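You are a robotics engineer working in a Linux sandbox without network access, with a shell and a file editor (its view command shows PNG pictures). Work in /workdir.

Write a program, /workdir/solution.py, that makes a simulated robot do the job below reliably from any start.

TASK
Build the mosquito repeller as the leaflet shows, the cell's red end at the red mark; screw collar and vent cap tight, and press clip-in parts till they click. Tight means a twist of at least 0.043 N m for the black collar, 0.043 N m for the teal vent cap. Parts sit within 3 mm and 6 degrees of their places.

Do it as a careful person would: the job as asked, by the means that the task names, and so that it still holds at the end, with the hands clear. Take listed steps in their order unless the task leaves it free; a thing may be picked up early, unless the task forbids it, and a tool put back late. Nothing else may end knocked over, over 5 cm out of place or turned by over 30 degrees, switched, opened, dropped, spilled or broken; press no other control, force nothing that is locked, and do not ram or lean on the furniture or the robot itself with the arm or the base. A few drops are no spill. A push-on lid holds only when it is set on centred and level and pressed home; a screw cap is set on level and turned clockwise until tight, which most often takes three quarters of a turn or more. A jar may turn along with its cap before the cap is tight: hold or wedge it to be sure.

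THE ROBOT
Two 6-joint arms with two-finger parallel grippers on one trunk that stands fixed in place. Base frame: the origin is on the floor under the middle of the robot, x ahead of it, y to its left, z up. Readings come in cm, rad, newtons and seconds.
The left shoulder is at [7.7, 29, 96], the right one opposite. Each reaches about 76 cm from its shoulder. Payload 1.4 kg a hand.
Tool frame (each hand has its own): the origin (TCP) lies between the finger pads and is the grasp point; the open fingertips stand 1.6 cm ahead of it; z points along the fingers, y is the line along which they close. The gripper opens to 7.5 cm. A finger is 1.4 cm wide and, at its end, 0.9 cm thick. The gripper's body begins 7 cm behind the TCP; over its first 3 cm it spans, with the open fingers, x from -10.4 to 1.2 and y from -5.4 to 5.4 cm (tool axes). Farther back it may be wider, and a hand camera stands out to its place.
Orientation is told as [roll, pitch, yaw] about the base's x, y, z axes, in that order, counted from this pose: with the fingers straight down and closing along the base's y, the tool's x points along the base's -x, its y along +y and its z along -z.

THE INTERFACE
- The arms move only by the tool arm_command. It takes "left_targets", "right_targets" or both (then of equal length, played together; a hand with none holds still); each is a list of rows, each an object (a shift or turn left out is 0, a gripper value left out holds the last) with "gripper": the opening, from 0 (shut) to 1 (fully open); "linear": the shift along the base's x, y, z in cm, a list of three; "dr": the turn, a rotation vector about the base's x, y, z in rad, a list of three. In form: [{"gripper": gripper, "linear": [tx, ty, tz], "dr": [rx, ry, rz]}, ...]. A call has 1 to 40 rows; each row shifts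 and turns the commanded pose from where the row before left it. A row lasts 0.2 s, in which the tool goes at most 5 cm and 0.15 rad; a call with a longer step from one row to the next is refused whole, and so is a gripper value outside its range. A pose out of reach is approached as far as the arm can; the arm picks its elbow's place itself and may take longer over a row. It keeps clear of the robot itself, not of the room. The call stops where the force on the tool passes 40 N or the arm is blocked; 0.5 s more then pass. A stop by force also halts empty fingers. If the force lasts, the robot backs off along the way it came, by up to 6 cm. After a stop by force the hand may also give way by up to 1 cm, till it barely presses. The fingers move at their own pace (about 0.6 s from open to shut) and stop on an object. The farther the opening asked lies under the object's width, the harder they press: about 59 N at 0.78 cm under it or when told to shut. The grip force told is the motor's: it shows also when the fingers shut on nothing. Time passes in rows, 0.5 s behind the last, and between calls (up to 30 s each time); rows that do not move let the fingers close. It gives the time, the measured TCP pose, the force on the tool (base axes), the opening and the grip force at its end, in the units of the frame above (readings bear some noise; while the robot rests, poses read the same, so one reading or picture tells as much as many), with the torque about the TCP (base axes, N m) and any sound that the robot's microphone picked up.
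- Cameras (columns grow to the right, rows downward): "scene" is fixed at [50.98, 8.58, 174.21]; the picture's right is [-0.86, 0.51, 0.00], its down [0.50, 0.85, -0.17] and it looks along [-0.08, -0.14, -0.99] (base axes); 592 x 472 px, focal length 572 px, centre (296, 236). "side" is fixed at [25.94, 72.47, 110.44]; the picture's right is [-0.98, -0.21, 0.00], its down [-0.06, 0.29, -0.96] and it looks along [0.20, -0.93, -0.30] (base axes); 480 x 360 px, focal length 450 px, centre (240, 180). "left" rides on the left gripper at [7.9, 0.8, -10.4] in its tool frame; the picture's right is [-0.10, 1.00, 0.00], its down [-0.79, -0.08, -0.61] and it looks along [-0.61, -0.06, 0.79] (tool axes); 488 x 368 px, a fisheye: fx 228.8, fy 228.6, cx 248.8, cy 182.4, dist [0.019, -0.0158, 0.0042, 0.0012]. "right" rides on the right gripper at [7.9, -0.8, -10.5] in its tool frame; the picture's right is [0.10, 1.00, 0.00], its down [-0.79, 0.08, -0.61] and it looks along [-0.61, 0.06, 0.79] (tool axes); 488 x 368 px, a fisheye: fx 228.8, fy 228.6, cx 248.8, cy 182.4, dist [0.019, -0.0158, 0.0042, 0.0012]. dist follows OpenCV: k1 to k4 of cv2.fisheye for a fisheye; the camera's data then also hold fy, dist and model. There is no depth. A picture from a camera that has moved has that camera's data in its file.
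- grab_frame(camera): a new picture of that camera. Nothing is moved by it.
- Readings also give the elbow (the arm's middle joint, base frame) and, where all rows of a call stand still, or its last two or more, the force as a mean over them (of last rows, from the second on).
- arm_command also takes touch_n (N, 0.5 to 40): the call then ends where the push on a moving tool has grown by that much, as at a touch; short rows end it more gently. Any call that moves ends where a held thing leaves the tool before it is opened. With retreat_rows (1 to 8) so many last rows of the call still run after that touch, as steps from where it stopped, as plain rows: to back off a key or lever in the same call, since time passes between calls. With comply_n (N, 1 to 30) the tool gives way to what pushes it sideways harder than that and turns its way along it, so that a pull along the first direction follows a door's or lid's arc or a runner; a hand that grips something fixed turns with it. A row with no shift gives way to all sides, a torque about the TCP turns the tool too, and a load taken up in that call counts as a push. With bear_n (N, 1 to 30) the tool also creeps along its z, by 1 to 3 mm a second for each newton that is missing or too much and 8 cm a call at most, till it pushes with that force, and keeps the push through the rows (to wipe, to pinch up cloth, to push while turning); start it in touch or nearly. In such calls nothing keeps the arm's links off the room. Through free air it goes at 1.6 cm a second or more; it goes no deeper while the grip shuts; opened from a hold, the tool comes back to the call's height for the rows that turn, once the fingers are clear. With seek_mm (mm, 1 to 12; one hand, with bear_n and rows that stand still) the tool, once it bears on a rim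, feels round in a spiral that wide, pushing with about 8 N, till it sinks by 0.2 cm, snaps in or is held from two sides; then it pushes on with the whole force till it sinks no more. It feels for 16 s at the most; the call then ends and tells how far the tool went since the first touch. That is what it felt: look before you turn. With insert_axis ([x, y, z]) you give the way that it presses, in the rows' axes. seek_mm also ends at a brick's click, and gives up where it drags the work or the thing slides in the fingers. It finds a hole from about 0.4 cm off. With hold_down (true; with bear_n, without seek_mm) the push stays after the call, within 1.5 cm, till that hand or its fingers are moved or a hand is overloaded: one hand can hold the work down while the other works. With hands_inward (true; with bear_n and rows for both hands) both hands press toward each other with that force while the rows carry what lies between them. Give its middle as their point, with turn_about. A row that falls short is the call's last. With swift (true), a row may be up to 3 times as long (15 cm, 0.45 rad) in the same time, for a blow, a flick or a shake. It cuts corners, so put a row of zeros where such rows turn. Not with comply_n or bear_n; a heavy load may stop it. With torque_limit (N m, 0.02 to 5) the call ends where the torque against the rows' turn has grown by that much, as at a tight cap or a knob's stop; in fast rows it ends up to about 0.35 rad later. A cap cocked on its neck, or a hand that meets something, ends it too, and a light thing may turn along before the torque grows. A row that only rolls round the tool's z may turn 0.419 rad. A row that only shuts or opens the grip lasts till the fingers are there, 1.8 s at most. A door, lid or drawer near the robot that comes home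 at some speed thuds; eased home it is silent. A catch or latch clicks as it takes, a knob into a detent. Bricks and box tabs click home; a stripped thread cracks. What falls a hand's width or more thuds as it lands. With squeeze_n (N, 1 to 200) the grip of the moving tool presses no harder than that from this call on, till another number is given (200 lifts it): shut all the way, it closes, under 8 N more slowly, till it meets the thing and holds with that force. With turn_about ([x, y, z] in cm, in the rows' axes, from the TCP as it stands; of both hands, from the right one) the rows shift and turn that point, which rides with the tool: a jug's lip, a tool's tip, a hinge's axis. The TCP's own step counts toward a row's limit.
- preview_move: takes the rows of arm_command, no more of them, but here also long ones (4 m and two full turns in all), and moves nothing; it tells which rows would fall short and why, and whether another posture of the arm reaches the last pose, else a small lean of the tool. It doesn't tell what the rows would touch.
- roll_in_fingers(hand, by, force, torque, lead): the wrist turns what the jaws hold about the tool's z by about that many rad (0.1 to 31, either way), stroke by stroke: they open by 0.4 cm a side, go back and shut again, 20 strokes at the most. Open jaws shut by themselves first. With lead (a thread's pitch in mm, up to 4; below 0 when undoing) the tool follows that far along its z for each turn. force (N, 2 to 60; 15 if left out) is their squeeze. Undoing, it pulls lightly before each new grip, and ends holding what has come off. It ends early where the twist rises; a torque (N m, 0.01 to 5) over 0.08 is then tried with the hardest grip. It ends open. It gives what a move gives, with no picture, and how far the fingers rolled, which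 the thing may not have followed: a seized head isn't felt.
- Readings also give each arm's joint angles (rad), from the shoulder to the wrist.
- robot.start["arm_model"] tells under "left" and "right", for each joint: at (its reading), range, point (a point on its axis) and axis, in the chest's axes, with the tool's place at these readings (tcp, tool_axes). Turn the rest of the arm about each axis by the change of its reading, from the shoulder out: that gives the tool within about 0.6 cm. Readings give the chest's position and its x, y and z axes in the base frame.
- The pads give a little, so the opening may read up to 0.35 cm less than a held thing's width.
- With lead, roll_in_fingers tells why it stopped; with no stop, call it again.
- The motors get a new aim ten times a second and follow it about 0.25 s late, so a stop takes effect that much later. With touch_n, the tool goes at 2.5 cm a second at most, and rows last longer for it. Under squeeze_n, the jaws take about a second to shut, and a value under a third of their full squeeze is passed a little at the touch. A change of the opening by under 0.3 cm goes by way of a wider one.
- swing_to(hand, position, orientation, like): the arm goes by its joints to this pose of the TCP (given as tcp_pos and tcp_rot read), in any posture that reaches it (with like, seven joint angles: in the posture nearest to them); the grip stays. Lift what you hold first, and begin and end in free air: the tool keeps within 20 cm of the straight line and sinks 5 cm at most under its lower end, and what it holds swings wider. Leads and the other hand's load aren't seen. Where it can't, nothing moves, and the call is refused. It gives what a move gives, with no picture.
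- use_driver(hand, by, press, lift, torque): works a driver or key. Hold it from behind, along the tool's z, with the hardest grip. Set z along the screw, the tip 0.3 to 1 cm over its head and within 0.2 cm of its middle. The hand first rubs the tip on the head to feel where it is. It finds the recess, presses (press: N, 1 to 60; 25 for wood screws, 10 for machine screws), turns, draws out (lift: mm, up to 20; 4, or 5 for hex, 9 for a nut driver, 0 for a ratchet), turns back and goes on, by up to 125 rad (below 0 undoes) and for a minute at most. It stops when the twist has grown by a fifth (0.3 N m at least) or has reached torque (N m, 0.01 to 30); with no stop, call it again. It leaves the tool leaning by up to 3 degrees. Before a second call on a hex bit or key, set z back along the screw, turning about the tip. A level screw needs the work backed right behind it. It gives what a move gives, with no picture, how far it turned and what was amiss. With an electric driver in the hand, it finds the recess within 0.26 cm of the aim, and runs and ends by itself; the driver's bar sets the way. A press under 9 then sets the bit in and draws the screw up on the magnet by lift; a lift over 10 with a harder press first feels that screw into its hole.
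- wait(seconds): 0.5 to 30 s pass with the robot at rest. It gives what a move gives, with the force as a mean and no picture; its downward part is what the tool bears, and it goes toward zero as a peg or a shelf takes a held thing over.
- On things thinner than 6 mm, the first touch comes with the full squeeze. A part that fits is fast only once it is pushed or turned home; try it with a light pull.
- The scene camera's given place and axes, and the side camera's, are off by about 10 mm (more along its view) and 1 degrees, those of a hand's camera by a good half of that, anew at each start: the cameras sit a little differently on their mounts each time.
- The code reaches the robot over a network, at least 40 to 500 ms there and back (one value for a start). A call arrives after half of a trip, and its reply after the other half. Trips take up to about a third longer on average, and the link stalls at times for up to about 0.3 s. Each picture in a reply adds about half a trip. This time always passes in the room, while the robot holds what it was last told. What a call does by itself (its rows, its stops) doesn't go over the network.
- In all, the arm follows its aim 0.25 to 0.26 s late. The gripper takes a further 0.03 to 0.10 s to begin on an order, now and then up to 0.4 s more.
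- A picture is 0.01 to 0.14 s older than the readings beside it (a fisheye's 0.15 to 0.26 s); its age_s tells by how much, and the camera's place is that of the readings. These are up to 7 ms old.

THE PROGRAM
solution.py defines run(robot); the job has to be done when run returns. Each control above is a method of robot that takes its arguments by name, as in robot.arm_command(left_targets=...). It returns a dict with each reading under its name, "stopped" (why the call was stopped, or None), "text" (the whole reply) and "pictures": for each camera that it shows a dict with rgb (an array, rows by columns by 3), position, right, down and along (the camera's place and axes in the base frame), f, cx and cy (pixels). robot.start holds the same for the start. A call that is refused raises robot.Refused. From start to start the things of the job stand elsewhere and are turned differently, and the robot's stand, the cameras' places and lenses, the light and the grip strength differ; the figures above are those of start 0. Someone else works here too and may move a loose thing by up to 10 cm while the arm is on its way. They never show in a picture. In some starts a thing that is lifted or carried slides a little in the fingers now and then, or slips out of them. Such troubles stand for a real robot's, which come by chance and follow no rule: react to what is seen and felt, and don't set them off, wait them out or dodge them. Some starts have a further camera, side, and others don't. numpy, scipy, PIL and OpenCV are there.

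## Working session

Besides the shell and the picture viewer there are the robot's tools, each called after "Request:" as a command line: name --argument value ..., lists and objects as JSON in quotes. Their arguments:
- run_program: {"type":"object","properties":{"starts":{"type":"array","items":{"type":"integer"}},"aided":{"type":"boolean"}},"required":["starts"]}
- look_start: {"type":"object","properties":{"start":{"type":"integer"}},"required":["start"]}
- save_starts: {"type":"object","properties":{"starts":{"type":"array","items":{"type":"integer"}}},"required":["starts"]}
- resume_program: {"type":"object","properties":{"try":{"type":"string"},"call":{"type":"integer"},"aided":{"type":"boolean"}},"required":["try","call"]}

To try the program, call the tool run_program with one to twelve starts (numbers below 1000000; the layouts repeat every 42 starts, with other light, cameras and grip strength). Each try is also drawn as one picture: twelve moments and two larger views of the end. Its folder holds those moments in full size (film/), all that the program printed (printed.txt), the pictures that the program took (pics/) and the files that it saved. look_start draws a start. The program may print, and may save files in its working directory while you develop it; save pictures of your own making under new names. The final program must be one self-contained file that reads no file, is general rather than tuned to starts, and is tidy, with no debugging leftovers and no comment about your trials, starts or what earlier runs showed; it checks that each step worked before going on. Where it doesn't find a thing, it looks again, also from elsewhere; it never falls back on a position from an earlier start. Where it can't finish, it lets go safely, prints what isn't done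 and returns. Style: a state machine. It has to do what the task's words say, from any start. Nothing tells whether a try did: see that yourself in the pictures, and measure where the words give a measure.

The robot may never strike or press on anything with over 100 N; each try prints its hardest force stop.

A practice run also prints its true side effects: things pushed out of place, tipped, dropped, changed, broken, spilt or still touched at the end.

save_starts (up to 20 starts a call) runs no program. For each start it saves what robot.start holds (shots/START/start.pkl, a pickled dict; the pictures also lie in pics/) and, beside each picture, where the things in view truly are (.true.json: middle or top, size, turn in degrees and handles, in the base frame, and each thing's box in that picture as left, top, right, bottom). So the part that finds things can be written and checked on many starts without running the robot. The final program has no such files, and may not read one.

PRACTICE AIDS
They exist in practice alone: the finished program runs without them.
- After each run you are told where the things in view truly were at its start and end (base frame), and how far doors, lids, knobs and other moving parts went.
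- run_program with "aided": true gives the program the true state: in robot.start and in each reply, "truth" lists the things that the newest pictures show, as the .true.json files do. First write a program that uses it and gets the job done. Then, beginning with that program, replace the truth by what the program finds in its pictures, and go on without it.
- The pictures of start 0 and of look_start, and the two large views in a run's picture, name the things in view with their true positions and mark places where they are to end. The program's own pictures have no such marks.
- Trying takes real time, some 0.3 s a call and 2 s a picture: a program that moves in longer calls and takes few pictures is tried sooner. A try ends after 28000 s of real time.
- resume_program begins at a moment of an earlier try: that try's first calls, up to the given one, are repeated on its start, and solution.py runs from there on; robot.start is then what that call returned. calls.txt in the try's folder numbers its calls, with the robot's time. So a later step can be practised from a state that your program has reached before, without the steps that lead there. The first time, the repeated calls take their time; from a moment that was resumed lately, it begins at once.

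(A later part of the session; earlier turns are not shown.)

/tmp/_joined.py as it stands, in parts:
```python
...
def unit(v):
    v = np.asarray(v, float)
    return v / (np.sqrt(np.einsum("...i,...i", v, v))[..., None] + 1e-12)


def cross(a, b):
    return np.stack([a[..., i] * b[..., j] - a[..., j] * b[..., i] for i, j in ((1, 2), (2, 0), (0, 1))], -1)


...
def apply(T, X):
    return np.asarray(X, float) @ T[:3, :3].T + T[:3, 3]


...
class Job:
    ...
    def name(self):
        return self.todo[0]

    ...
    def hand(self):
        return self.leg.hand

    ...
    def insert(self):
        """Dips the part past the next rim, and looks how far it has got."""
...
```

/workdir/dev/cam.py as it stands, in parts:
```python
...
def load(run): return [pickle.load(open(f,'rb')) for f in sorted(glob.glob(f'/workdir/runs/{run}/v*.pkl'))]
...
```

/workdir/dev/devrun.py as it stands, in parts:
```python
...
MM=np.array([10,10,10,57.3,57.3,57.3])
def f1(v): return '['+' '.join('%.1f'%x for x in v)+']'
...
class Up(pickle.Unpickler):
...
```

```bash
cd /workdir; cat src/i_plan.py
```

```text
# ---------------------------------------------------------------- planning grips

FINGERTIP = 1.6
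YAWS = np.arange(16) * np.pi / 8
SHELL_CORNERS = np.arctan2([2.8, 2.8, -2.8, -2.8], [2.5, -2.5, 2.5, -2.5])     # yaws at which the fingertips stand on them
SLACK = np.pi / 18      # a part that is let go at this tilt falls onto its base


def between_fingers(tools, points):
    """For each tool pose: which points lie in front of the fingers' faces."""
    x, _, z = np.moveaxis((points - tools[..., None, :3, 3]) @ tools[..., :3, :3], -1, 0)
    return (z < FINGERTIP - 0.1) & (z > -1.5) & (x < 0.55) & (x > finger_side(z)[0] + 0.15)


def tried_before(hand, tools, shunned):
    """The price for tool poses that are like grips (hand and tool pose) which have failed."""
    return sum(1.5 * (np.abs(tools - tool)[..., :3, :3].max((-1, -2)) < 0.45) for other, tool in shunned if other is hand)


def squared_up(name, T):
    """A round part's pose, turned about its own axis so that its y is level."""
    return T if PARTS[name].turns else T @ pose(about(2, np.arctan2(T[2, 1], T[2, 0])))


def aligned(name, T, like):
    """A round part's pose, turned about its own axis to be like another."""
    return T if PARTS[name].turns else pose(turn_onto(like[:3, 2], T[:3, 2]) @ like[:3, :3], T[:3, 3])


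def gripped(name, T):
    """Where the shutting fingers put a part that had pose T in the tool frame."""
    R, by_ends = T[:3, :3], abs(T[1, 2]) > 0.8
    centre = SHAPES[name].middle if by_ends else PARTS[name].band[1] * EZ
    if by_ends or len(PARTS[name].widths) > 1:
        across = R[:, np.abs(R[1]).argmax()]
        R = turn_onto(across, np.sign(across[1]) * EY) @ R
    else:
        R = turn_onto(R[:, 2], unit(R[:, 2] * [1, 0, 1])) @ R
    return pose(R, apply(T, centre) * [1, 0, 1] - R @ centre)


def like_turns(name):
    """The turns about its own axis that leave a part as it was."""
    return pose(about(2, YAWS[::len(YAWS) // PARTS[name].turns] if PARTS[name].turns else YAWS))


def seat_poses(name, carrier):
    return carrier.T @ PARTS[name].seat @ like_turns(name)


@dataclass
class Leg:
    """One grip by one hand, which takes a part to one of some equivalent poses."""
    hand: Hand
    grip: np.ndarray
    width: float
    goals: np.ndarray
    final: bool
    cost: float


class Planner:
    """Finds the cheapest way from where a part lies to its seat, setting it down three times at the most.

    Costs are kept for each hand, direction of closing and kind of grip (tilt, depth and offset).
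    A bold planner also tries grips off the middle and close to other things.
    """

    def __init__(self, name, bench, bold=False):
        self.name, self.part, self.shape, self.bench, self.bold = name, PARTS[name], SHAPES[name], bench, bold
        self.relief, part = bench.relief(name), self.part
        tilts, depths, offsets = (g.ravel() for g in np.meshgrid(
            np.arange(-18, 18) * np.pi / 18 if not bold else np.arange(-36, 36) * np.pi / 36,
            [-0.15, 0.05, 0.25, 0.45, 0.8, 1.5], [0, -0.3, 0.3] if bold else [0]))
        R = about(1, tilts) @ DOWN
        kinds = pose(R, part.band[1] * EZ + R[..., 2] * (depths - FINGERTIP)[:, None] + R[..., 0] * offsets[:, None])
        flank = np.outer(np.linspace(part.band[0], part.band[2], 40), EZ)
        contact = between_fingers(kinds, flank).mean(1) * (part.band[2] - part.band[0])
        contact = np.minimum(contact, 5 * np.maximum(depths, 0) + 2 * np.cos(tilts) ** 2)
        firm = contact > 0.28
        self.weakness = 0.5 / np.minimum(contact[firm], 1.6) + np.abs(offsets[firm])
        closings = YAWS if len(part.widths) == 1 else np.arange(4) * QUARTER
        self.widths = np.resize(part.widths, len(closings))
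        self.grips = pose(about(2, closings))[:, None] @ kinds[firm]
        traits = np.c_[tilts, depths, offsets][firm]
        apart = [np.abs(wrap(traits[:, None] + [turn, 0, 0] - traits)).sum(2) for turn in (-SLACK, SLACK)]
        self.beside = [np.where(d.min(1) < 0.01, d.argmin(1), np.arange(len(d))) for d in apart]

    def room(self, T, width, gap, tight=False):
        return np.concatenate([self.relief.close_room(batch, width, min(Arm.OPEN, width + gap), tight)
                               for batch in np.array_split(T, 1 + len(T) // 2000)])

    def costs(self, poses, lift, kinds=True, narrow=False, upright=2):
        """For part poses: the cost of each grip with each hand; infinite where it can't be done."""
        tool_z, tool_y = (np.einsum("pi,aki->pak", poses[:, 2, :3], self.grips[..., :3, k]) for k in (2, 1))
        high = (poses @ [0, 0, self.part.band[1], 1])[:, 2, None, None] > TABLE + 4
        likely = (np.abs(tool_y) < (0.75 if narrow else 0.3)) & (-tool_z > np.where(high, 0.1, 0.45)) & kinds
        cost = np.full((len(self.bench.hands), *likely.shape), np.inf, np.float32)
        for width in set(self.widths) - {np.inf}:
            at = np.nonzero(likely & (self.widths == width)[:, None])
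            T = poses[at[0]] @ self.grips[at[1:]]
            reach = np.array([np.minimum(hand.cal.solve(T)[1], hand.cal.solve(shifted(T, lift * EZ))[1])
                              for hand in self.bench.hands])
            price, open_ = np.full(len(T), np.inf), reach.max(0) > 0.05
            for gap, tight, extra in ((1.6, False, 0), (0.7, False, 0.5), (0.5, True, 1.5))[:1 + narrow + (narrow and self.bold)]:
                room = self.room(T[open_], width, gap, tight)
                price[open_] = np.where(room > 0.03, extra + 3 * np.maximum(0.3 - room, 0), np.inf)
                open_ &= np.isinf(price)
            price += upright * np.arccos(np.minimum(-tool_z[at], 1)) ** 2 + 4 * tool_y[at] ** 2
            for k in range(len(cost)):
                cost[(k, *at)] = np.where(reach[k] > 0.05, price + 3 * np.maximum(0.3 - reach[k], 0), np.inf)
        return cost

    def steady_rests(self):
        if self.name in ("cell", "wick"):
            return [LYING]
        return [rest for rest in self.part.rests if np.abs(rest[2]).max() > 0.99 and rest[2, 2] > -0.9]

    def stops(self, rests, *wishes):
        """Poses in which the part can be set down on a flat, free spot, some near given points, and a price for each."""
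        pad = self.bench.pad.T[:3, 3]
        spots = (pad * [1, 1, 0] + table_grid((-10, -21), (8, 24), 1.0)).reshape(-1, 3)
        levels = self.relief.height(spots, self.relief.exact)
        around = self.relief.height(spots[:, None] + 4 * about(2, YAWS)[..., 0], self.relief.coarse)
        crowd = (around - levels[:, None]).clip(0, 4).mean(1) + 99 * (levels > TABLE + PAD_TOP + 0.1)
        wishes = [(np.clip(pad[0], 33, 38), 0.3 * pad[1]), pad[:2] - [3, 5], *(point[:2] for point in wishes)]
        found = []
        for rest in rests:
            outline = self.shape.edges[::1 + len(self.shape.edges) // 60, :3]
            low = (outline @ rest[2]) < (outline @ rest[2]).min() + 0.4
            for yaw in YAWS if abs(rest[2, 2]) < 0.99 else YAWS[:8] if self.part.turns else [0]:
                poses = laid(self.shape, np.tile(about(2, yaw) @ rest, (len(spots), 1, 1)), spots, levels)
                X = outline @ poses[0, :3, :3].T + poses[:, None, :3, 3]
                free = self.relief.height(X, self.relief.coarse).max(1) < levels + 0.1
                free &= (over(self.bench.pad, X[:, low], 1.0) | (levels < TABLE + 0.1)[:, None]).all(1)
                free[free] = norm(X[free][:, low, None, :2] - pad[:2] - HOLLOWS, axis=3).min((1, 2), initial=9) > 1.3
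                for wish in wishes:
                    price = norm(spots[:, :2] - wish, axis=1) + 4 * crowd + 99 * ~free
                    k = price.argmin()
                    if price[k] < 99:
                        found.append((squared_up(self.name, poses[k]), 0.2 * crowd[k] + 0.5 * (rest is not self.part.rests[0])))
                        free &= norm(spots - spots[k], axis=1) > 3
        return np.array([T for T, _ in found]).reshape(-1, 4, 4), np.array([price for _, price in found])

    def any_turn(self, cost):
        """Costs where the part may be given any of its like turns."""
        if self.part.turns:
            return np.minimum(cost, np.roll(cost, len(self.widths) // 2, -2))
        return np.broadcast_to(cost.min(-2, keepdims=True), cost.shape)

    def homes(self, seats):
        """The cost of each grip at the seat. A screwed part needs room for strokes."""
        X = apply(seats[0], self.shape.skin[:, :3])
        lift = (self.relief.height(X, self.relief.exact) - X[:, 2]).max() + 1.5
        home = self.costs(shifted(seats[:1], self.part.spare * EZ), lift, narrow=True, upright=12)[:, 0]
        if self.part.fixing == SCREW:
            home = np.max([np.roll(home, k, 1) for k in range(4)], 0)
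        return 2 * self.any_turn(home)

    def first_leg(self, shunned=()):
        """The next grip on the way to the seat, or None."""
        start = squared_up(self.name, self.bench.things[self.name].T)
        seats = seat_poses(self.name, self.bench.things[self.part.carrier])
        pick, home = self.costs(start[None], 3.0, narrow=True)[:, 0] + self.weakness, self.homes(seats)
        for costs, hand in zip(pick, self.bench.hands):
            costs += tried_before(hand, start @ self.grips, shunned)
        options = [(pick + home, seats, True)]
        stops, here, there = (), start[:3, 3], seats[0, :3, 3]
        if (pick + home).min() > 4.5 and np.isfinite(pick).any():
            stops, prices = self.stops(self.steady_rests(), here, there, (here + there) / 2)
        if len(stops):
            useful = np.isfinite(pick).any((0, 1)) | np.isfinite(home).any((0, 1)) | (self.weakness < 1)
            take = self.any_turn(self.costs(stops, 3.0, useful | useful[self.beside].any(0)))
            put = np.minimum(take, np.minimum(*(take[..., k] for k in self.beside)) + 0.7)
            onward = (take + (home + self.weakness)[:, None]).min((0, 2, 3)) + prices + 3
            for _ in range(2):
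                later = (put + onward[:, None, None]).min(1) + self.weakness
                onward = np.minimum(onward, (take + later[:, None]).min((0, 2, 3)) + prices + 4)
            k = ((pick[:, None] + put).min((0, 2, 3)) + onward).argmin()
            options.append((pick + put[:, k] + onward[k], stops[k] @ like_turns(self.name), False))
        cost, goals, final = min(options, key=lambda option: option[0].min())
        if not np.isfinite(cost).any():
            return None
        h, a, k = np.unravel_index(cost.argmin(), cost.shape)
        return Leg(self.bench.hands[h], self.grips[a, k], self.widths[a], goals, final, cost.min())


def freeing_leg(name, bench, shunned=()):
    """Any pinch that gets a part out of a tight place, or None. It has no goal of its own."""
    T, shape, relief = squared_up(name, bench.things[name].T), SHAPES[name], bench.relief(name)
    X = apply(T, np.vstack([shape.skin[::1 + len(shape.skin) // 400, :3], shape.edges[shape.edges[:, 15] < SIDE, :3]]))
    tilts, depths, offsets = (g.ravel() for g in np.meshgrid(
        np.arange(-3, 6) * np.pi / 18, np.arange(-0.35, 0.36, 0.07) * np.ptp(X[:, 2]), np.arange(-0.6, 0.61, 0.2) * shape.radius))
    legs = []
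    for axis, side, lean in product(T[:3, :3].T, (-1, 1), (0, -0.2, 0.2)):
        if abs(axis[2]) > 0.72:
            continue
        frame = about(2, np.arctan2(-side * axis[0], side * axis[1])) @ about(0, lean)
        R, y = frame @ about(1, tilts) @ DOWN, X @ frame[:, 1]
        tools = pose(R, X.mean(0) + np.c_[offsets, 0 * offsets, -depths] @ frame.T - FINGERTIP * R[..., 2])
        faced, shallower = (between_fingers(shifted(tools, rise * frame[:, 2]), X) for rise in (0, 0.2))
        low, high, inner_low, inner_high = (sign * np.where(mask, sign * y, -999).max(1) for mask in (faced, shallower) for sign in (-1, 1))
        contacts = [faced & (np.abs(y - end[:, None]) < 0.08) for end in (low, high)]
        near, far = (mask @ X / np.maximum(mask.sum(1), 1)[:, None] for mask in contacts)
        skew, widths = angle_between(unit(far - near), frame[:, 1]), high - low
        firm = (skew < 0.5) & (inner_high - inner_low > np.maximum(widths - 0.15, 0.5)) & (widths < Arm.OPEN - 0.6)
        if not firm.any():
            continue
        tools = shifted(tools, np.outer((low + high) / 2 - tools[:, :3, 3] @ frame[:, 1], frame[:, 1]))[firm]
        least, most = widths[firm].min(), widths[firm].max()
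        cost = (2 * tilts ** 2 + 2 * skew + np.abs(offsets) / shape.radius + 2 / (1 + np.minimum(*(mask.sum(1) for mask in contacts))))[firm]
        cost += 3 * abs(lean) + 99 * (relief.close_room(tools, least, most + 0.5, tight=True) < 0.03)
        cost += 1.5 * (relief.close_room(tools, least, most + 1.0) < 0.1)
        for hand in bench.hands:
            reach = np.minimum(hand.cal.solve(tools)[1], hand.cal.solve(shifted(tools, 3 * EZ))[1])
            total = cost + 3 * np.maximum(0.3 - reach, 0) + 99 * (reach < 0.05) + tried_before(hand, tools, shunned)
            k = total.argmin()
            legs.append(Leg(hand, inverse(T) @ tools[k], widths[firm][k], None, False, total[k]))
    return min((leg for leg in legs if leg.cost < 99), key=lambda leg: leg.cost, default=None)


def better_place(bench):
    """A grip on the foot's socket and a shift that slide the foot to where the left hand works at ease, or None."""
    foot, hand, relief = bench.things["foot"], bench.hands[0], bench.relief("foot")

    def distance(shifts):
        marks = apply(foot.T, [(SOCKET_X, 0, 0), (0, 0, 0), (BAY_X - 2, 0, 0)])
        return norm((marks + shifts[:, None] - hand.chain.base)[..., :2], axis=2).max(1)

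    shifts = (table_grid((-14, -4), (0, 16), 1.0) * [1, 1, 0]).reshape(-1, 3)
    rim = apply(foot.T, foot.shape.edges[::3, :3])
    ends, pad = rim + shifts[:, None], bench.pad.T[:3, 3]
    swept = rim + (shifts[:, None] * np.linspace(0.1, 1, 16)[:, None])[:, :, None]
    cost = np.maximum(distance(shifts) - 38, 0) + 0.2 * norm(shifts, axis=1)
    cost += 3 * (relief.height(swept[:, 4:], relief.coarse) > TABLE + 0.1).any((1, 2))
    cost += 99 * ((relief.height(swept, relief.fine) > TABLE + 0.1).any((1, 2))
                  | (ends[..., 0].min(1) < pad[0] - 15) | (ends[..., 1].mean(1) > pad[1] + 40))
    shift = shifts[cost.argmin()]
    if cost.min() > 99 or distance(np.zeros((1, 3)))[0] < max(43, distance(shift[None])[0] + 2):
        return None
    closings, tilts = (g.ravel() for g in np.meshgrid(np.arange(4), np.arange(-3, 5) * np.pi / 18))
    R = about(2, closings * QUARTER) @ about(1, tilts) @ DOWN
    tips = [SOCKET_X, 0, FOOT_TOP + 0.15] + np.outer(0.6 * np.abs(np.sin(tilts)), EZ)
    tools, widths = foot.T @ pose(R, tips - FINGERTIP * R[..., 2]), np.where(closings % 2, 4.88, 4.26)
    reach = np.min([hand.cal.solve(shifted(tools, d))[1] for d in (0 * EZ, 3 * EZ, shift)], 0)
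    room = np.min([relief.close_room(shifted(tools, share * shift), 4.2, 6.6) for share in (0, 0.5, 1)], 0)
    cost = 2 * tilts ** 2 + 3 * np.maximum(0.3 - reach, 0) + 99 * ((reach < 0.05) | (room < 0))
    k = cost.argmin()
    return Leg(hand, inverse(foot.T) @ tools[k], widths[k], shifted(foot.T, shift), False, cost[k]) if cost[k] < 99 else None


def pressing_leg(name, bench):
    """The hand and its pose for pressing on top of a fitted part with the fingertips, or None."""
    thing, opening, relief = bench.things[name], PARTS[name].straddle, bench.relief()
    yaws, top = (SHELL_CORNERS, SHELL_TOP) if name == "shell" else (YAWS, thing.shape.corners[:, 2].max())
    yaws, tilts = (g.ravel() for g in np.meshgrid(yaws, np.arange(-2, 4) * np.pi / 18))
    R = about(2, yaws) @ about(1, tilts) @ DOWN
    grips = pose(R, top * EZ - FINGERTIP * R[..., 2])
    tools = shifted(thing.T @ grips, 0.3 * EZ)
    room, legs = relief.close_room(tools, opening, opening, tight=True), []
    for hand in bench.hands:
        reach = np.minimum(hand.cal.solve(tools)[1], hand.cal.solve(shifted(tools, 3 * EZ))[1])
        cost = 8 * tilts ** 2 + 3 * np.maximum(0.3 - reach, 0) + 99 * ((reach < 0.05) | (room < -0.1))
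        legs.append(Leg(hand, grips[cost.argmin()], opening, None, False, cost.min()))
    return min((leg for leg in legs if leg.cost < 99), key=lambda leg: leg.cost, default=None)


def likeliest_hole(misses, play):
    """Where a hole most likely is, given the offsets at which a part has caught on its rim and its play each way."""
    grid = table_grid((-0.4, -0.4), (0.4, 0.4), 0.02)[..., :2]
    odds = (1 + (norm(grid, axis=-1) / 0.12) ** 2) ** -2.5
    for miss in misses:
        odds *= 1 - 0.92 * np.exp(-0.5 * norm((grid - miss[:2]) / play, axis=-1) ** 4)
    return np.r_[grid.reshape(-1, 2)[cv2.GaussianBlur(odds, (0, 0), 2).argmax()], 0]
```

```bash
cd /workdir; grep -A24 'PICK #.* cover left final' runs/038_start526/log.txt | head -26 | cut -c1-170; echo; grep -A14 'PICK #.* shell left final' runs/038_start524/log.txt | head -16| cut -c1-170; echo;  grep -A17 'PICK #.* holder left final' runs/038_start526/log.txt | head -18| cut -c1-170; echo; grep -A17 'PICK #.* cover left final' runs/038_start505/log.txt | head -18| cut -c1-170
```

```text
PICK #138 cover left final tilt=0 1.62
PRESS #162 [-1.2 -0.5 3.9] r1.0/1.2 err [-4.3 -0.6 -1.8] t1 2.07 -0.48 z2.4-4.5 t2 y-180
CAUGHT #169 [-1.1 0.2 3.8] r1.0/1.0 err [-4.9 -0.6 -0.8] t0 2.07 -0.48 z2.4-4.3 t1 y-180
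PRESS #176 [-0.2 0.1 3.6] r1.0/1.0 err [-4.4 -0.6 -1.1] t1 2.16 -0.44 z2.4-4.3 t1 y-180
CAUGHT #183 [-0.1 -0.0 3.0] r1.0/1.0 err [-4.4 -0.7 -2.6] t1 2.16 -0.44 z2.4-4.3 t0 y-180
PRESS #192 [1.3 -0.4 4.0] r1.0/1.0 err [-4.2 -0.7 -2.6] t1 2.29 -0.48 z2.4-4.5 t2 y-180
CAUGHT #199 [1.5 -0.6 4.9] r1.0/0.8 err [-3.6 -0.8 0.3] t2 2.29 -0.48 z2.4-4.3 t0 y-180
CAUGHT #210 [0.1 1.1 5.8] r1.0/0.9 err [-5.2 -0.9 -0.8] t1 2.16 -0.44 z2.4-4.5 t2 y-180
CAUGHT #219 [0.0 1.1 5.3] r1.0/0.9 err [-5.3 -0.8 -1.3] t0 2.16 -0.44 z2.4-4.5 t2 y-180
PRESS #228 [0.1 0.5 4.1] r1.0/0.9 err [-4.7 -0.8 -1.6] t0 2.16 -0.44 z2.4-4.3 t0 y-180
CAUGHT #235 [0.3 0.5 3.9] r1.0/0.9 err [-4.6 -1.1 -0.7] t0 2.16 -0.44 z2.4-4.3 t0 y179
PRESS #241 [-0.4 0.5 4.0] r1.0/0.9 err [-4.6 -0.5 -0.6] t0 2.16 -0.44 z2.4-4.3 t1 y-180
CAUGHT #248 [-0.1 0.4 4.0] r1.0/1.0 err [-4.6 -0.7 -1.6] t0 2.16 -0.44 z2.4-4.3 t1 y-180
PRESS #254 [-0.0 0.4 4.1] r1.0/0.9 err [-4.6 -0.8 -1.5] t0 2.16 -0.44 z2.4-4.3 t1 y-180
CAUGHT #261 [0.1 0.5 3.9] r1.0/0.9 err [-4.7 -1.0 -0.8] t0 2.16 -0.44 z2.4-4.3 t1 y-180
PRESS #270 [0.1 0.2 3.8] r1.0/1.0 err [-4.5 -1.0 -1.8] t0 2.16 -0.44 z2.4-4.3 t1 y-180
CAUGHT #277 [0.3 0.4 3.9] r1.0/0.9 err [-4.6 -1.1 -1.7] t0 2.16 -0.44 z2.4-4.3 t1 y-180
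PRESS #287 [0.5 0.7 4.0] r1.0/1.0 err [-4.5 -0.5 -1.6] t1 2.25 -0.39 z2.4-4.4 t1 y-180
CAUGHT #294 [0.5 1.4 3.6] r1.0/1.0 err [-4.4 -0.9 -1.0] t1 2.20 -0.30 z2.4-4.3 t1 y-180
CAUGHT #303 [-0.5 0.3 4.5] r1.0/0.9 err [-4.8 -1.2 -1.1] t1 2.07 -0.48 z2.4-4.4 t1 y179
CAUGHT #309 [-0.0 0.4 4.4] r1.0/0.9 err [-4.4 -0.8 -1.2] t1 2.16 -0.44 z2.4-4.4 t1 y-180
PRESS #315 [-0.4 0.6 4.2] r1.0/0.9 err [-5.1 -1.3 -1.5] t1 2.07 -0.48 z2.4-4.3 t1 y-180
CAUGHT #322 [-0.1 0.8 3.9] r1.0/0.9 err [-4.9 -0.7 -1.7] t1 2.16 -0.44 z2.4-4.3 t1 y-180
CAUGHT #330 [-0.3 3.0 6.5] r1.0/0.9 err [-4.8 -0.6 -1.1] t1 2.15 -0.21 z2.6-4.6 t1 y-180
PRESS #340 [-0.3 0.3 2.4] r1.0/1.1 err [-5.2 -1.4 -3.2] t2 2.07 -0.48 z2.4-4.3 t0 y-180
--

PICK #629 shell left final tilt=20 3.50
PRESS #682 [-0.4 1.2 3.1] r0.9/0.8 err [1.2 -0.0 -0.1] t2 -3.53 -0.13 z2.6-10.1 t1 y-179
CAUGHT #689 [-0.1 0.9 2.1] r0.9/0.9 err [1.1 -0.1 -0.0] t1 -3.53 -0.13 z2.5-10.0 t0 y-179
PRESS #706 [-0.5 1.2 2.2] r1.0/0.8 err [0.4 -0.1 0.0] t0 -3.58 0.00 z2.6-10.0 t0 y-179
CAUGHT #713 [-0.4 0.7 2.0] r1.0/0.8 err [1.0 0.3 -0.2] t0 -3.62 -0.09 z2.5-10.0 t0 y-179
CAUGHT #723 [0.2 -0.8 9.1] r1.0/0.9 err [1.1 0.1 -0.1] t1 -3.57 -0.22 z3.2-10.7 t1 y-179
PRESS #731 [-0.2 0.4 2.5] r1.0/0.8 err [-0.7 -0.1 -0.7] t1 -3.58 0.00 z2.7-10.1 t0 y-179
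CAUGHT #738 [-0.4 0.1 1.2] r1.0/0.8 err [0.0 0.2 -0.9] t0 -3.62 -0.09 z2.6-10.0 t0 y-179
PRESS #747 [-0.4 0.5 2.7] r1.0/0.8 err [0.3 0.1 -0.4] t1 -3.62 -0.09 z2.7-10.1 t0 y-179
CAUGHT #754 [-0.5 0.1 1.2] r1.0/0.8 err [0.0 0.2 -0.9] t1 -3.62 -0.09 z2.6-10.0 t0 y-179
PRESS #763 [-0.4 0.5 1.9] r0.9/0.8 err [0.2 0.2 -0.2] t1 -3.62 -0.09 z2.6-10.0 t0 y-179
CAUGHT #770 [-0.5 0.4 1.3] r1.0/0.8 err [0.2 0.2 -0.8] t1 -3.62 -0.09 z2.6-10.0 t0 y-179
PRESS #777 [-0.5 0.5 2.0] r0.9/0.8 err [0.2 0.1 -0.1] t1 -3.62 -0.09 z2.6-10.0 t0 y-179
CAUGHT #784 [-0.5 0.3 1.2] r0.9/0.8 err [0.2 -0.0 -0.9] t1 -3.62 -0.09 z2.6-10.0 t0 y-179
PRESS #792 [-0.3 0.4 2.4] r0.9/0.8 err [-0.8 -0.2 -0.7] t1 -3.58 0.00 z2.7-10.1 t0 y-179
--

PICK #898 holder left final tilt=0 1.39
CAUGHT #927 [0.1 1.1 5.3] r0.9/1.1 err [-0.6 0.3 -0.8] t1 -3.53 -0.18 z7.4-8.8 t1 y112
CAUGHT #933 [-0.6 1.1 5.6] r0.8/1.1 err [-0.1 0.7 -0.6] t1 -3.44 -0.13 z7.4-8.8 t2 y112
CAUGHT #939 [-0.3 0.5 5.5] r0.8/1.1 err [-0.7 0.7 -0.6] t1 -3.44 -0.13 z7.4-8.8 t1 y112
CAUGHT #949 [-1.3 2.0 5.9] r0.9/1.1 err [0.1 0.5 -0.2] t1 -3.39 -0.22 z7.4-8.8 t2 y112
CAUGHT #959 [-1.1 1.7 5.6] r0.9/1.1 err [-0.3 0.6 -0.5] t1 -3.39 -0.22 z7.4-8.8 t2 y112
CAUGHT #976 [-0.2 1.0 5.8] r0.8/1.1 err [-0.3 0.9 -0.2] t1 -3.44 -0.13 z7.4-8.9 t2 y113
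CAUGHT #986 [-1.4 1.1 5.6] r0.9/1.1 err [-0.6 0.9 -0.5] t1 -3.31 -0.17 z7.3-8.8 t3 y113
CAUGHT #996 [-1.2 1.8 5.5] r0.9/1.1 err [-1.0 0.3 -0.6] t1 -3.35 -0.31 z7.3-8.8 t3 y113
CAUGHT #1006 [-1.1 1.7 5.7] r0.8/1.1 err [-0.1 0.4 -0.4] t1 -3.39 -0.22 z7.3-8.9 t3 y114
CAUGHT #1023 [-3.8 0.8 5.4] r0.9/1.0 err [-0.8 0.8 -0.6] t1 -3.08 -0.17 z7.4-8.8 t2 y114
CAUGHT #1036 [-1.2 0.7 5.4] r0.9/1.1 err [-0.9 0.8 -0.6] t1 -3.31 -0.17 z7.3-8.8 t2 y114
CAUGHT #1046 [-2.5 0.6 5.6] r0.9/1.1 err [-0.5 0.6 -0.4] t1 -3.22 -0.13 z7.4-8.9 t3 y115
CAUGHT #1056 [-3.2 2.1 5.8] r1.0/1.0 err [-1.0 0.6 -0.3] t3 -3.12 -0.30 z7.4-8.9 t4 y115
CAUGHT #1073 [-3.1 4.7 5.8] r0.9/1.1 err [-0.7 -0.0 -0.3] t1 -3.21 -0.57 z7.4-8.9 t2 y116
CAUGHT #1090 [-2.0 3.0 5.4] r0.9/1.1 err [-0.8 0.1 -0.6] t2 -3.30 -0.40 z7.3-8.9 t3 y116
the wick holder does not find its way in
RECOVER #1090

PICK #151 cover left final tilt=0 1.62
CAUGHT #181 [0.6 3.3 5.7] r1.2/1.1 err [-2.9 0.3 -2.1] t1 2.28 0.63 z2.6-4.6 t0 y0
CAUGHT #197 [-0.9 0.7 5.9] r1.2/1.2 err [-3.0 0.9 -1.8] t1 2.07 0.38 z2.6-4.7 t1 y1
CAUGHT #205 [0.6 0.4 5.4] r1.2/1.1 err [-3.4 0.1 -2.4] t0 2.30 0.40 z2.6-4.7 t1 y0
CAUGHT #220 [0.3 3.6 4.6] r1.2/1.0 err [-3.9 0.6 -3.2] t1 2.22 0.76 z2.6-4.5 t0 y1
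CAUGHT #234 [-0.2 3.4 4.7] r1.2/1.0 err [-3.1 0.5 -3.0] t1 2.18 0.66 z2.6-4.6 t1 y1
CAUGHT #245 [0.0 3.7 4.6] r1.2/1.0 err [-3.8 0.3 -3.2] t1 2.22 0.76 z2.6-4.5 t0 y1
CAUGHT #258 [0.0 3.0 4.5] r1.2/1.0 err [-3.6 0.7 -3.2] t1 2.18 0.66 z2.6-4.5 t0 y1
CAUGHT #268 [-0.4 1.2 4.9] r1.2/1.0 err [-3.4 1.0 -2.8] t1 2.11 0.48 z2.6-4.6 t1 y1
CAUGHT #283 [-1.2 3.8 4.7] r1.2/1.0 err [-3.9 0.1 -3.1] t1 2.12 0.79 z2.6-4.6 t1 y1
CAUGHT #298 [-0.3 3.0 4.6] r1.2/1.1 err [-3.6 0.4 -3.1] t1 2.18 0.66 z2.6-4.6 t1 y1
CAUGHT #315 [-1.1 3.4 4.3] r1.2/1.0 err [-3.6 0.6 -2.4] t2 2.09 0.70 z2.6-4.5 t1 y1
CAUGHT #326 [-0.3 3.3 4.4] r1.2/1.0 err [-4.2 0.0 -3.3] t1 2.22 0.76 z2.6-4.6 t1 y1
PRESS #343 [-0.2 2.6 3.8] r1.2/1.0 err [-2.9 0.9 -3.0] t1 2.15 0.57 z2.5-4.5 t1 y1
CAUGHT #350 [0.4 3.2 2.7] r1.2/0.9 err [-3.0 0.3 -4.0] t2 2.28 0.63 z2.3-4.6 t2 y1
CAUGHT #365 [0.7 3.4 3.1] r1.2/1.0 err [-3.6 0.0 -3.6] t1 2.31 0.72 z2.5-4.5 t1 y1
CAUGHT #382 [1.3 3.3 3.0] r1.2/0.9 err [-3.8 0.6 -3.7] t1 2.31 0.72 z2.4-4.5 t1 y1
the cell cover does not find its way in
```

```bash
cd /workdir; for s in 504 505 514 520 521 524 526 532 533 534 537 516; do grep -E '^(PICK|PRESS|RELEASE|CAUGHT)|snap' runs/038_start$s/log.txt | awk -v s=$s '/^PICK/{n=$3;next} (n=="lens"||n=="button"||n=="holder"){print s,n,$0}' | grep -B1 -A2 'PRESS #' | grep -v '^--' | sed 's/ y[-0-9]*$//; s/!! *heard: //' | cut -c1-110; done | awk '{if($3=="PRESS")printf "\n%s",$0; else if ($3=="RELEASE") printf " => R %s %s %s %s",$5,$6,$7,$(NF-1); else if($3=="PRESS_HOME") printf " H"; else printf " /%s",$3}' | cut -c1-190
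```

```text
504 lens PRESS #234 [-3.7 -1.3 -3.4] r1.3/1.2 err [-6.1 -0.3 -9.9] t2 5.01 2.37 z2.4-4.1 t4 => R [0.2 -3.0 -2.9] z2.9-4.5 H H
504 lens PRESS #443 [-1.9 -0.4 3.9] r1.2/0.6 err [-0.5 1.2 -1.4] t2 5.58 1.92 z2.3-4.0 t3 /snap => R [-0.4 -0.3 -8.2] z1.8-3.4
504 button PRESS #492 [-0.7 0.1 3.9] r1.1/1.0 err [-2.3 1.3 -1.4] t5 5.52 -2.10 z2.4-4.0 t0 => R [3.8 0.6 0.9] z2.0-4.1 H /CAUGHT
504 holder PRESS #623 [-1.0 0.2 1.8] r0.9/0.8 err [-0.6 0.8 -0.6] t1 -3.76 -0.07 z6.9-8.4 t2 /snap => R [0.6 -0.1 -0.1] z6.8-8.3
505 lens PRESS #516 [-2.6 -0.7 1.0] r1.1/0.7 err [-3.5 -0.1 -5.2] t14 6.08 2.17 z2.3-4.0 t3 => R [-5.5 -2.0 -1.4] z2.2-4.0 H /snap
505 button PRESS #565 [-0.6 0.3 0.9] r1.0/1.0 err [-0.6 0.0 -1.6] t2 5.90 -1.94 z2.1-3.7 t1 /snap => R [-1.5 -0.1 -2.3] z1.8-3.4
505 holder PRESS #664 [1.0 0.2 3.9] r0.5/1.0 err [-1.4 0.3 -2.3] t0 -3.38 0.12 z7.4-8.8 t1 => R [-1.3 -1.7 -2.9] z6.7-8.5 H
514 lens PRESS #258 [-0.9 0.4 4.4] r1.2/0.7 err [0.3 -0.4 -0.1] t2 5.75 2.12 z2.3-4.0 t3 /snap => R [0.2 0.3 -1.2] z1.8-3.5 /CAUGHT
514 button PRESS #334 [-0.5 -0.3 3.3] r1.2/1.2 err [-0.3 -0.6 -1.3] t3 5.79 -1.92 z2.2-3.9 t0 /snap => R [-0.2 -0.2 -1.4] z1.8-3.4
514 holder PRESS #446 [0.2 -0.1 0.8] r1.0/0.8 err [-1.4 0.0 -1.5] t2 -3.73 0.02 z6.9-8.4 t1 /snap => R [1.1 -0.2 -0.7] z6.8-8.2
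521 lens PRESS #258 [0.0 -1.0 2.1] r1.0/0.8 err [-0.1 0.3 -0.4] t3 5.79 1.90 z2.1-3.8 t2 /snap => R [0.8 -1.0 -1.5] z1.8-3.4
521 button PRESS #297 [0.7 -0.3 -0.3] r1.1/0.9 err [-1.4 0.0 -2.0] t3 5.75 -2.01 z2.0-3.7 t3 /snap => R [1.3 -0.4 -2.8] z1.8-3.5
524 lens PRESS #235 [-0.3 0.2 0.9] r1.1/1.2 err [-0.7 0.3 0.3] t1 5.74 2.02 z1.9-3.5 t1 /snap => R [0.3 -0.2 -0.4] z1.8-3.4
524 button PRESS #274 [-1.7 2.0 3.9] r1.3/1.1 err [-0.3 1.2 -1.5] t1 5.63 -1.85 z2.4-4.0 t2 => R [0.4 0.1 -0.1] z1.7-3.8 H /snap
524 holder PRESS #391 [-0.4 -0.0 1.2] r0.7/0.8 err [-0.3 0.1 -0.0] t1 -3.58 0.00 z6.9-8.4 t1 /snap => R [-0.6 0.7 -0.0] z6.8-8.2
526 lens PRESS #719 [0.9 -1.2 4.0] r1.3/1.1 err [-0.4 -0.3 -1.6] t3 5.95 1.80 z2.3-4.0 t4 /snap => R [-0.3 0.2 -1.5] z1.8-3.5 /snap
526 button PRESS #775 [-0.2 -0.3 0.7] r1.0/1.3 err [-0.2 1.2 -0.2] t1 5.82 -2.00 z1.9-3.6 t1 /snap => R [-0.4 0.5 -0.2] z1.8-3.5
532 lens PRESS #263 [2.5 0.9 4.5] r1.2/0.7 err [0.3 0.1 -1.4] t4 6.01 2.10 z2.3-4.0 t3 /CAUGHT /snap => R [0.5 0.3 -0.4] z1.8-3.4
532 button PRESS #359 [0.9 0.8 3.0] r1.3/1.3 err [-0.9 -0.8 -2.4] t2 5.89 -1.88 z2.3-4.0 t4 => R [-0.2 0.2 -1.1] z1.9-3.6 H
533 lens PRESS #213 [0.9 0.3 1.4] r1.1/0.9 err [-1.3 -0.8 -2.1] t1 5.77 2.11 z2.2-3.9 t2 /snap => R [0.6 -0.2 -3.1] z1.8-3.5 /CAUGHT
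533 button PRESS #329 [-1.0 -1.3 1.8] r1.1/1.2 err [-0.4 -0.7 0.9] t5 5.75 -2.00 z1.9-3.6 t1 /snap => R [-0.7 -0.8 0.0] z1.8-3.4 /CAUGHT
533 holder PRESS #420 [-0.6 -0.1 1.9] r0.8/0.9 err [0.2 -0.3 0.5] t4 -3.70 -0.06 z6.7-8.4 t7 /snap => R [-0.7 0.4 0.7] z6.8-8.3
534 lens PRESS #501 [-2.2 -1.1 4.1] r1.2/0.7 err [-0.5 -0.6 -1.3] t3 5.60 1.90 z2.3-4.0 t3 /snap => R [0.0 -0.1 -5.9] z1.8-3.4
534 button PRESS #539 [-0.2 -0.5 0.1] r1.1/1.2 err [-0.5 -0.7 -0.7] t4 5.80 -2.00 z1.9-3.6 t2 /snap => R [0.2 0.0 -0.9] z1.8-3.4
534 holder PRESS #634 [-0.5 -0.5 4.7] r0.8/1.1 err [-0.3 -0.3 -1.6] t1 -3.70 -0.10 z7.4-8.8 t1 /snap => R [-0.2 0.6 -2.4] z6.8-8.2
537 lens PRESS #254 [-0.0 0.1 0.3] r1.1/0.9 err [-0.1 -0.2 -0.6] t2 5.82 2.08 z1.9-3.6 t2 /snap => R [-0.8 0.1 -1.0] z1.8-3.5
537 button PRESS #317 [2.4 0.8 3.1] r1.0/1.1 err [-0.8 0.6 -2.6] t0 6.17 -1.84 z2.4-4.0 t1 => R [-5.6 -0.5 -2.4] z1.7-4.2 H /CAUGHT
537 holder PRESS #499 [0.4 0.7 0.8] r0.8/1.1 err [-1.0 -0.0 -0.4] t2 -3.54 -0.02 z6.8-8.4 t5 /snap => R [0.1 1.0 0.1] z6.8-8.3 /CAUGHT
516 lens PRESS #295 [0.3 1.0 2.3] r1.1/0.6 err [-2.4 -0.3 -3.5] t0 6.09 2.06 z2.4-4.0 t3 /CAUGHT
516 button PRESS #392 [0.2 -0.1 -0.4] r1.0/1.1 err [-0.3 0.2 -2.1] t2 5.89 -2.00 z1.9-3.6 t2 /snap => R [1.1 0.3 -2.0] z1.8-3.5
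```

```bash
cd /workdir/dev; cat t46.py | head -50; cat lib.py | head -30
```

```text
"""landing statistics: aim, predicted touch and final offset (mm; radial outward, tangential)"""
import sys;sys.path.insert(0,'/workdir/dev')
from devrun import *
import devrun as D
rows=[]
for d in sorted(glob.glob(f'/workdir/runs/{sys.argv[1]}*')):
    cks=[Up(open(f,'rb')).load() for f in sorted(glob.glob(d+'/ck*.pkl'))]
    for (j,s,n,tr),(k,s2,n2,tr2) in zip(cks,cks[1:]):
        if s!='insert' or not k.leg.hand.held or s2=='recover': continue
        h=j.hand;r=unit((j.seat[:3,3]-h.chain.base)*[1,1,0]);B=np.array([r,np.cross(EZ,r)]);C=j.carrier.T[:3,:3]
        J=h.slopes(j.tip)[:3,1];o=C@j.offset();pred=o-J/J[2]*(o[2]-j.ledges[0]);aim=C@likeliest_hole(j.misses,j.part.play);fin=C@k.offset()
        rows.append((int(d.split('start')[-1]),n,j.name,s2,len(j.misses),B@aim*10,B@pred*10,B@fin*10,(fin[2]-j.ledges[0])*10,(o[2]-j.ledges[0])*10,norm((j.seat[:3,3]-h.chain.base)[:2])))
pickle.dump(rows,open('/tmp/land.pkl','wb'))
for name in STEPS:
    rs=[r for r in rows if r[2]==name];c=[r for r in rs if r[3]=='caught'];first=[r for r in rs if r[4]==0]
    if not rs: continue
    st=lambda v:f1(np.median(v,0))+'+-'+f1(np.percentile(np.abs(v-np.median(v,0)),70,0)) if len(v) else ''
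    print(name,len(rs),'first ok',sum(r[3]!='caught' for r in first),'/',len(first),'pred-aim',st(np.array([r[6]-r[5] for r in rs])),'caught fin-pred',st(np.array([r[7]-r[6] for r in c])),'ok pred',st(np.array([r[6] for r in rs if r[3]!='caught'])),'start h %.1f'%np.median([r[9] for r in rs]))
for r in rows:
    if r[0] in(526,532,520) and r[2] in('holder','refill') and r[1]<1100: print(*r[:5],*map(f1,r[5:8]),'%.1f %.1f %.0f'%r[8:])
import glob,pickle,os,sys,time
def source(skip=()): return ''.join(open(f).read() for f in sorted(glob.glob('/workdir/src/*.py')) if os.path.basename(f)[0] not in skip)
open("/tmp/_joined.py","w").write(source());exec(compile(source(),"/tmp/_joined.py","exec"))
np.set_printoptions(precision=2,suppress=True,linewidth=190)
NAMES=dict(foot='weighted heater foot',cell='green heater cell',refill='amber refill',wick='beige wick',cover='teal cell cover',holder='white wick holder',collar='black collar',shell='white heater shell',ring='brown heating ring',cap='teal vent cap',button='orange button cap',lens='green lamp lens',pad='grey parts pad')
SHORT={v:k for k,v in NAMES.items()}
def start_of(s): return pickle.load(open(f'/workdir/shots/{s}/start.pkl','rb'))
def truth_of(s):
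    import json
    return {SHORT[t['name']]:t for f in glob.glob(f'/workdir/shots/{s%42}/pics/*.true.json') for t in json.load(open(f))['things'] if t['name'] in SHORT}
def pack(p): return {**p,'rgb':cv2.imencode('.png',p['rgb'])[1]}
def unpack(p): return {**p,'rgb':cv2.imdecode(p['rgb'],1)}
def stream(f):
    with open(f,'rb') as h:
        while True:
            try: yield pickle.load(h)
            except EOFError: return
def tile(ims,cols):
    h=max(i.shape[0] for i in ims);w=max(i.shape[1] for i in ims)
    M=np.zeros((h*((len(ims)+cols-1)//cols),w*cols,3),np.uint8)
    for k,i in enumerate(ims): M[k//cols*h:k//cols*h+i.shape[0],k%cols*w:k%cols*w+i.shape[1]]=i
    return M
def save(f,im): cv2.imwrite('/workdir/v/'+f,im[...,::-1])
def draw(v,things,z=1,scene=None,at=None,size=None,gain=1,dots=True):
    im=np.clip(v.image*gain*(.6+.4*v.free[...,None]),0,255).astype(np.uint8);o=np.zeros(2)
    if at is not None: o=np.array(at)-size/2/z
    im=cv2.warpAffine(im,np.array([[z,0,-o[0]*z],[0,z,-o[1]*z]],float),(size,size) if size else (int(im.shape[1]*z),int(im.shape[0]*z)),flags=cv2.INTER_CUBIC)
    for t in things if dots else ():
        for u in v.contour(t,things if scene is None else scene)[1]: cv2.circle(im,tuple(np.round((u-o)*z*16).astype(int)),10,(255,0,255),-1,cv2.LINE_AA,4)
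    return im
```

```bash
cd /workdir/dev; export OMP_NUM_THREADS=1; cat > t50.py <<'E'
"""estimate error before and after each first dip (mm; tool x, y, z), part slide in hand"""
import sys;sys.path.insert(0,'/workdir/dev')
from devrun import *
def err(j,tr):
    h=j.hand;t,f=tr[j.name],tr['foot'];foot=j.bench.things['foot'];W=h.tool@h.held.T
    e=(apply(W,h.held.shape.middle)-foot.middle)-(np.array(t['centre'])-f['centre']);x=unit(h.tool[:3,0]*[1,1,0])
    return np.array([e@x,e@np.cross(x,EZ),e[2]])*10
for d in sorted(glob.glob(f'/workdir/runs/{sys.argv[1]}*')):
    cks=[Up(open(f,'rb')).load() for f in sorted(glob.glob(d+'/ck*.pkl'))]
    for (j,s,n,tr),(k,s2,n2,tr2) in zip(cks,cks[1:]):
        if s!='insert' or not k.leg.hand.held or s2=='recover' or j.misses or j.name not in sys.argv[2:]: continue
        tool=j.hand.tool;g=j.hand.taken
        depth=(apply(j.hand.taken,j.hand.held.shape.corners[:,2].max()*EZ))[2]
        print(d[-3:],n,j.name[:4],s2[:5],'tilt%.0f'%np.degrees(np.arccos(-tool[2,2])),'grip depth %.2f'%(1.6-depth),f1(err(j,tr)),f1(err(k,tr2)),'held moved',f1(gap(k.hand.held.T,j.hand.held.T)*MM),'z',tr2[j.name]['foot_top_z'][0]-75 .__round__(1),'w %.2f %.2f'%(j.hand.width,k.hand.width))
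E
python3 t50.py 038 lens button holder | sed -E 's/(z [0-9]\.[0-9])[0-9]+/\1/' | cut -c1-170
```

```text
504 230 lens press tilt1 grip depth -0.42 [-6.4 0.3 -8.6] [-6.1 -0.3 -9.9] held moved [-0.9 0.0 0.3 -0.0 -2.6 -0.0] z 2.4 w 1.14 1.14
504 439 lens press tilt1 grip depth 0.23 [-0.7 0.6 -1.5] [-0.5 1.2 -1.4] held moved [0.2 0.2 -0.1 -0.0 0.8 -0.0] z 2.2 w 1.16 1.16
504 487 butt press tilt22 grip depth 0.62 [-2.7 0.1 -1.1] [-2.3 1.3 -1.4] held moved [-0.0 0.5 0.0 -0.0 -4.1 -0.0] z 2.4 w 1.65 1.65
504 612 hold align tilt1 grip depth 0.48 [-0.8 1.3 -0.2] [-0.5 0.8 -0.7] held moved [0.0 -0.1 -0.2 0.0 -0.5 0.0] z 7.2 w 1.59 1.59
505 511 lens press tilt1 grip depth 0.51 [0.2 0.3 -1.8] [-3.5 -0.1 -5.2] held moved [-5.1 -0.2 2.7 0.0 -13.6 0.0] z 2.2 w 1.14 1.13
505 561 butt press tilt2 grip depth 0.55 [-0.3 -0.2 -1.3] [-0.6 0.0 -1.6] held moved [-0.6 0.0 0.6 0.0 -2.1 0.0] z 2.0 w 1.61 1.61
505 659 hold press tilt3 grip depth 0.32 [-0.9 -0.1 -1.8] [-1.4 0.3 -2.3] held moved [-0.3 0.0 0.1 -0.0 -0.6 0.0] z 7.4 w 1.55 1.55
514 254 lens press tilt3 grip depth 0.47 [0.7 -1.0 -0.8] [0.3 -0.4 -0.1] held moved [0.0 0.1 0.1 -0.0 -0.7 -0.0] z 2.2 w 1.13 1.13
514 319 butt align tilt2 grip depth 0.50 [-2.2 0.4 -1.8] [-0.2 0.2 -0.7] held moved [1.0 0.2 -1.5 -0.0 1.1 -0.0] z 2.4 w 1.66 1.66
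514 442 hold press tilt0 grip depth 0.38 [0.4 -1.1 -0.2] [-1.4 0.0 -1.5] held moved [-0.8 -0.1 0.1 0.0 -2.3 0.0] z 6.9 w 1.57 1.57
516 282 lens align tilt9 grip depth 0.50 [-0.7 -0.7 -1.6] [-2.2 -0.3 -3.4] held moved [-1.3 0.1 2.2 -0.0 -0.6 0.0] z 2.7 w 1.13 1.13
516 380 butt align tilt0 grip depth 0.51 [-1.8 1.1 -1.8] [-0.4 0.0 -2.0] held moved [0.1 0.0 -0.2 0.0 -0.5 0.0] z 2.5 w 1.67 1.67
516 536 hold align tilt7 grip depth 0.24 [-0.2 0.3 -0.5] [0.1 -0.0 -0.4] held moved [-0.8 -0.1 0.6 0.0 -1.4 -0.0] z 7.2 w 1.53 1.53
521 254 lens press tilt7 grip depth 0.54 [-0.6 -0.0 -1.2] [-0.1 0.3 -0.4] held moved [-0.6 -0.4 -0.0 0.0 -2.4 0.0] z 2.0 w 1.19 1.19
521 293 butt press tilt7 grip depth 0.70 [-0.8 0.0 -1.6] [-1.4 0.0 -2.0] held moved [-0.9 -0.3 0.2 0.0 -4.7 0.0] z 2.0 w 1.62 1.62
521 372 hold align tilt4 grip depth 0.38 [-0.4 0.5 -0.8] [0.3 0.8 -0.6] held moved [0.6 0.1 -0.6 -0.0 1.1 -0.0] z 7.2 w 1.54 1.54
524 231 lens press tilt21 grip depth 0.51 [0.4 0.5 0.7] [-0.7 0.3 0.3] held moved [0.1 -0.1 0.0 0.0 0.3 -0.0] z 1.9 w 1.12 1.12
524 269 butt press tilt2 grip depth 0.49 [-0.9 0.6 -2.0] [-0.3 1.2 -1.5] held moved [0.2 0.1 -0.0 0.0 0.8 0.0] z 2.4 w 1.67 1.67
524 387 hold press tilt1 grip depth 0.35 [-0.1 -0.4 0.0] [-0.3 0.1 -0.0] held moved [-0.7 -0.1 0.5 0.0 -1.0 -0.0] z 6.9 w 1.54 1.54
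526 715 lens press tilt4 grip depth 0.51 [-0.6 0.5 -1.5] [-0.4 -0.3 -1.6] held moved [0.2 0.1 -0.1 -0.0 0.7 -0.0] z 2.2 w 1.15 1.15
526 770 butt press tilt1 grip depth 0.55 [-0.1 -0.1 -0.1] [-0.2 1.2 -0.2] held moved [-0.2 0.0 0.4 -0.0 -0.2 -0.0] z 1.9 w 1.64 1.64
526 922 hold align tilt0 grip depth 0.27 [0.2 -0.4 -0.9] [-0.5 0.3 -0.6] held moved [-0.3 -0.1 -0.0 -0.0 -1.2 -0.0] z 7.4 w 1.55 1.55
526 1133 hold align tilt1 grip depth 0.38 [-0.6 -1.0 -0.7] [-0.4 -0.5 -0.2] held moved [-0.1 0.1 0.6 0.0 1.3 0.0] z 7.4 w 1.51 1.51
532 258 lens press tilt2 grip depth 0.52 [-1.3 -1.1 -1.5] [0.3 0.1 -1.4] held moved [0.4 -0.3 0.0 0.0 1.9 -0.0] z 2.2 w 1.10 1.11
532 308 lens relea tilt2 grip depth 0.40 [0.6 -0.2 -1.0] [1.4 -0.2 -0.3] held moved [0.0 0.0 0.0 0.0 0.0 0.0] z 1.7 w 1.10 1.15
532 355 butt press tilt25 grip depth 0.62 [0.8 0.8 -1.5] [-0.9 -0.8 -2.4] held moved [0.0 -0.0 0.0 -0.0 0.1 -0.0] z 2.2 w 1.66 1.66
532 479 hold align tilt2 grip depth 0.43 [1.4 -0.1 -0.7] [-0.5 0.5 -0.5] held moved [-0.4 0.1 0.0 -0.0 -0.8 -0.0] z 7.4 w 1.55 1.55
533 209 lens press tilt1 grip depth 0.28 [-0.4 -1.0 -3.1] [-1.3 -0.8 -2.1] held moved [-0.0 0.2 0.0 -0.0 -0.2 0.0] z 2.2 w 1.16 1.16
533 319 butt align tilt0 grip depth 0.49 [0.5 0.5 2.0] [0.1 0.1 0.4] held moved [-0.6 0.1 1.1 0.0 1.1 0.0] z 2.4 w 1.65 1.65
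533 409 hold align tilt3 grip depth 0.72 [0.5 0.1 1.6] [0.4 -0.0 0.6] held moved [-0.5 0.0 1.0 0.0 0.6 0.0] z 7.2 w 1.56 1.56
534 497 lens press tilt2 grip depth 0.33 [-1.7 -0.5 -0.6] [-0.5 -0.6 -1.3] held moved [0.6 0.3 -0.2 -0.0 1.7 0.0] z 2.2 w 1.12 1.12
534 534 butt press tilt0 grip depth 0.59 [-1.5 0.8 -0.5] [-0.5 -0.7 -0.7] held moved [0.7 -0.0 -0.2 0.0 3.8 0.0] z 1.9 w 1.64 1.64
534 629 hold press tilt2 grip depth 0.28 [-0.1 -1.6 -1.1] [-0.3 -0.3 -1.6] held moved [0.1 -0.0 0.0 0.0 0.0 -0.0] z 7.4 w 1.58 1.58
537 250 lens press tilt1 grip depth 0.53 [0.3 0.4 -0.9] [-0.1 -0.2 -0.6] held moved [0.2 -0.4 0.2 0.0 1.0 0.0] z 1.9 w 1.15 1.15
537 313 butt press tilt2 grip depth 0.54 [-1.3 0.7 -2.2] [-0.8 0.6 -2.6] held moved [-0.1 -0.1 -0.1 0.0 -0.5 -0.0] z 2.4 w 1.60 1.60
537 479 hold align tilt4 grip depth 0.44 [-0.6 2.5 -1.0] [-0.6 0.9 -0.5] held moved [-1.5 0.1 0.4 -0.0 -7.8 0.0] z 7.4 w 1.53 1.53
```

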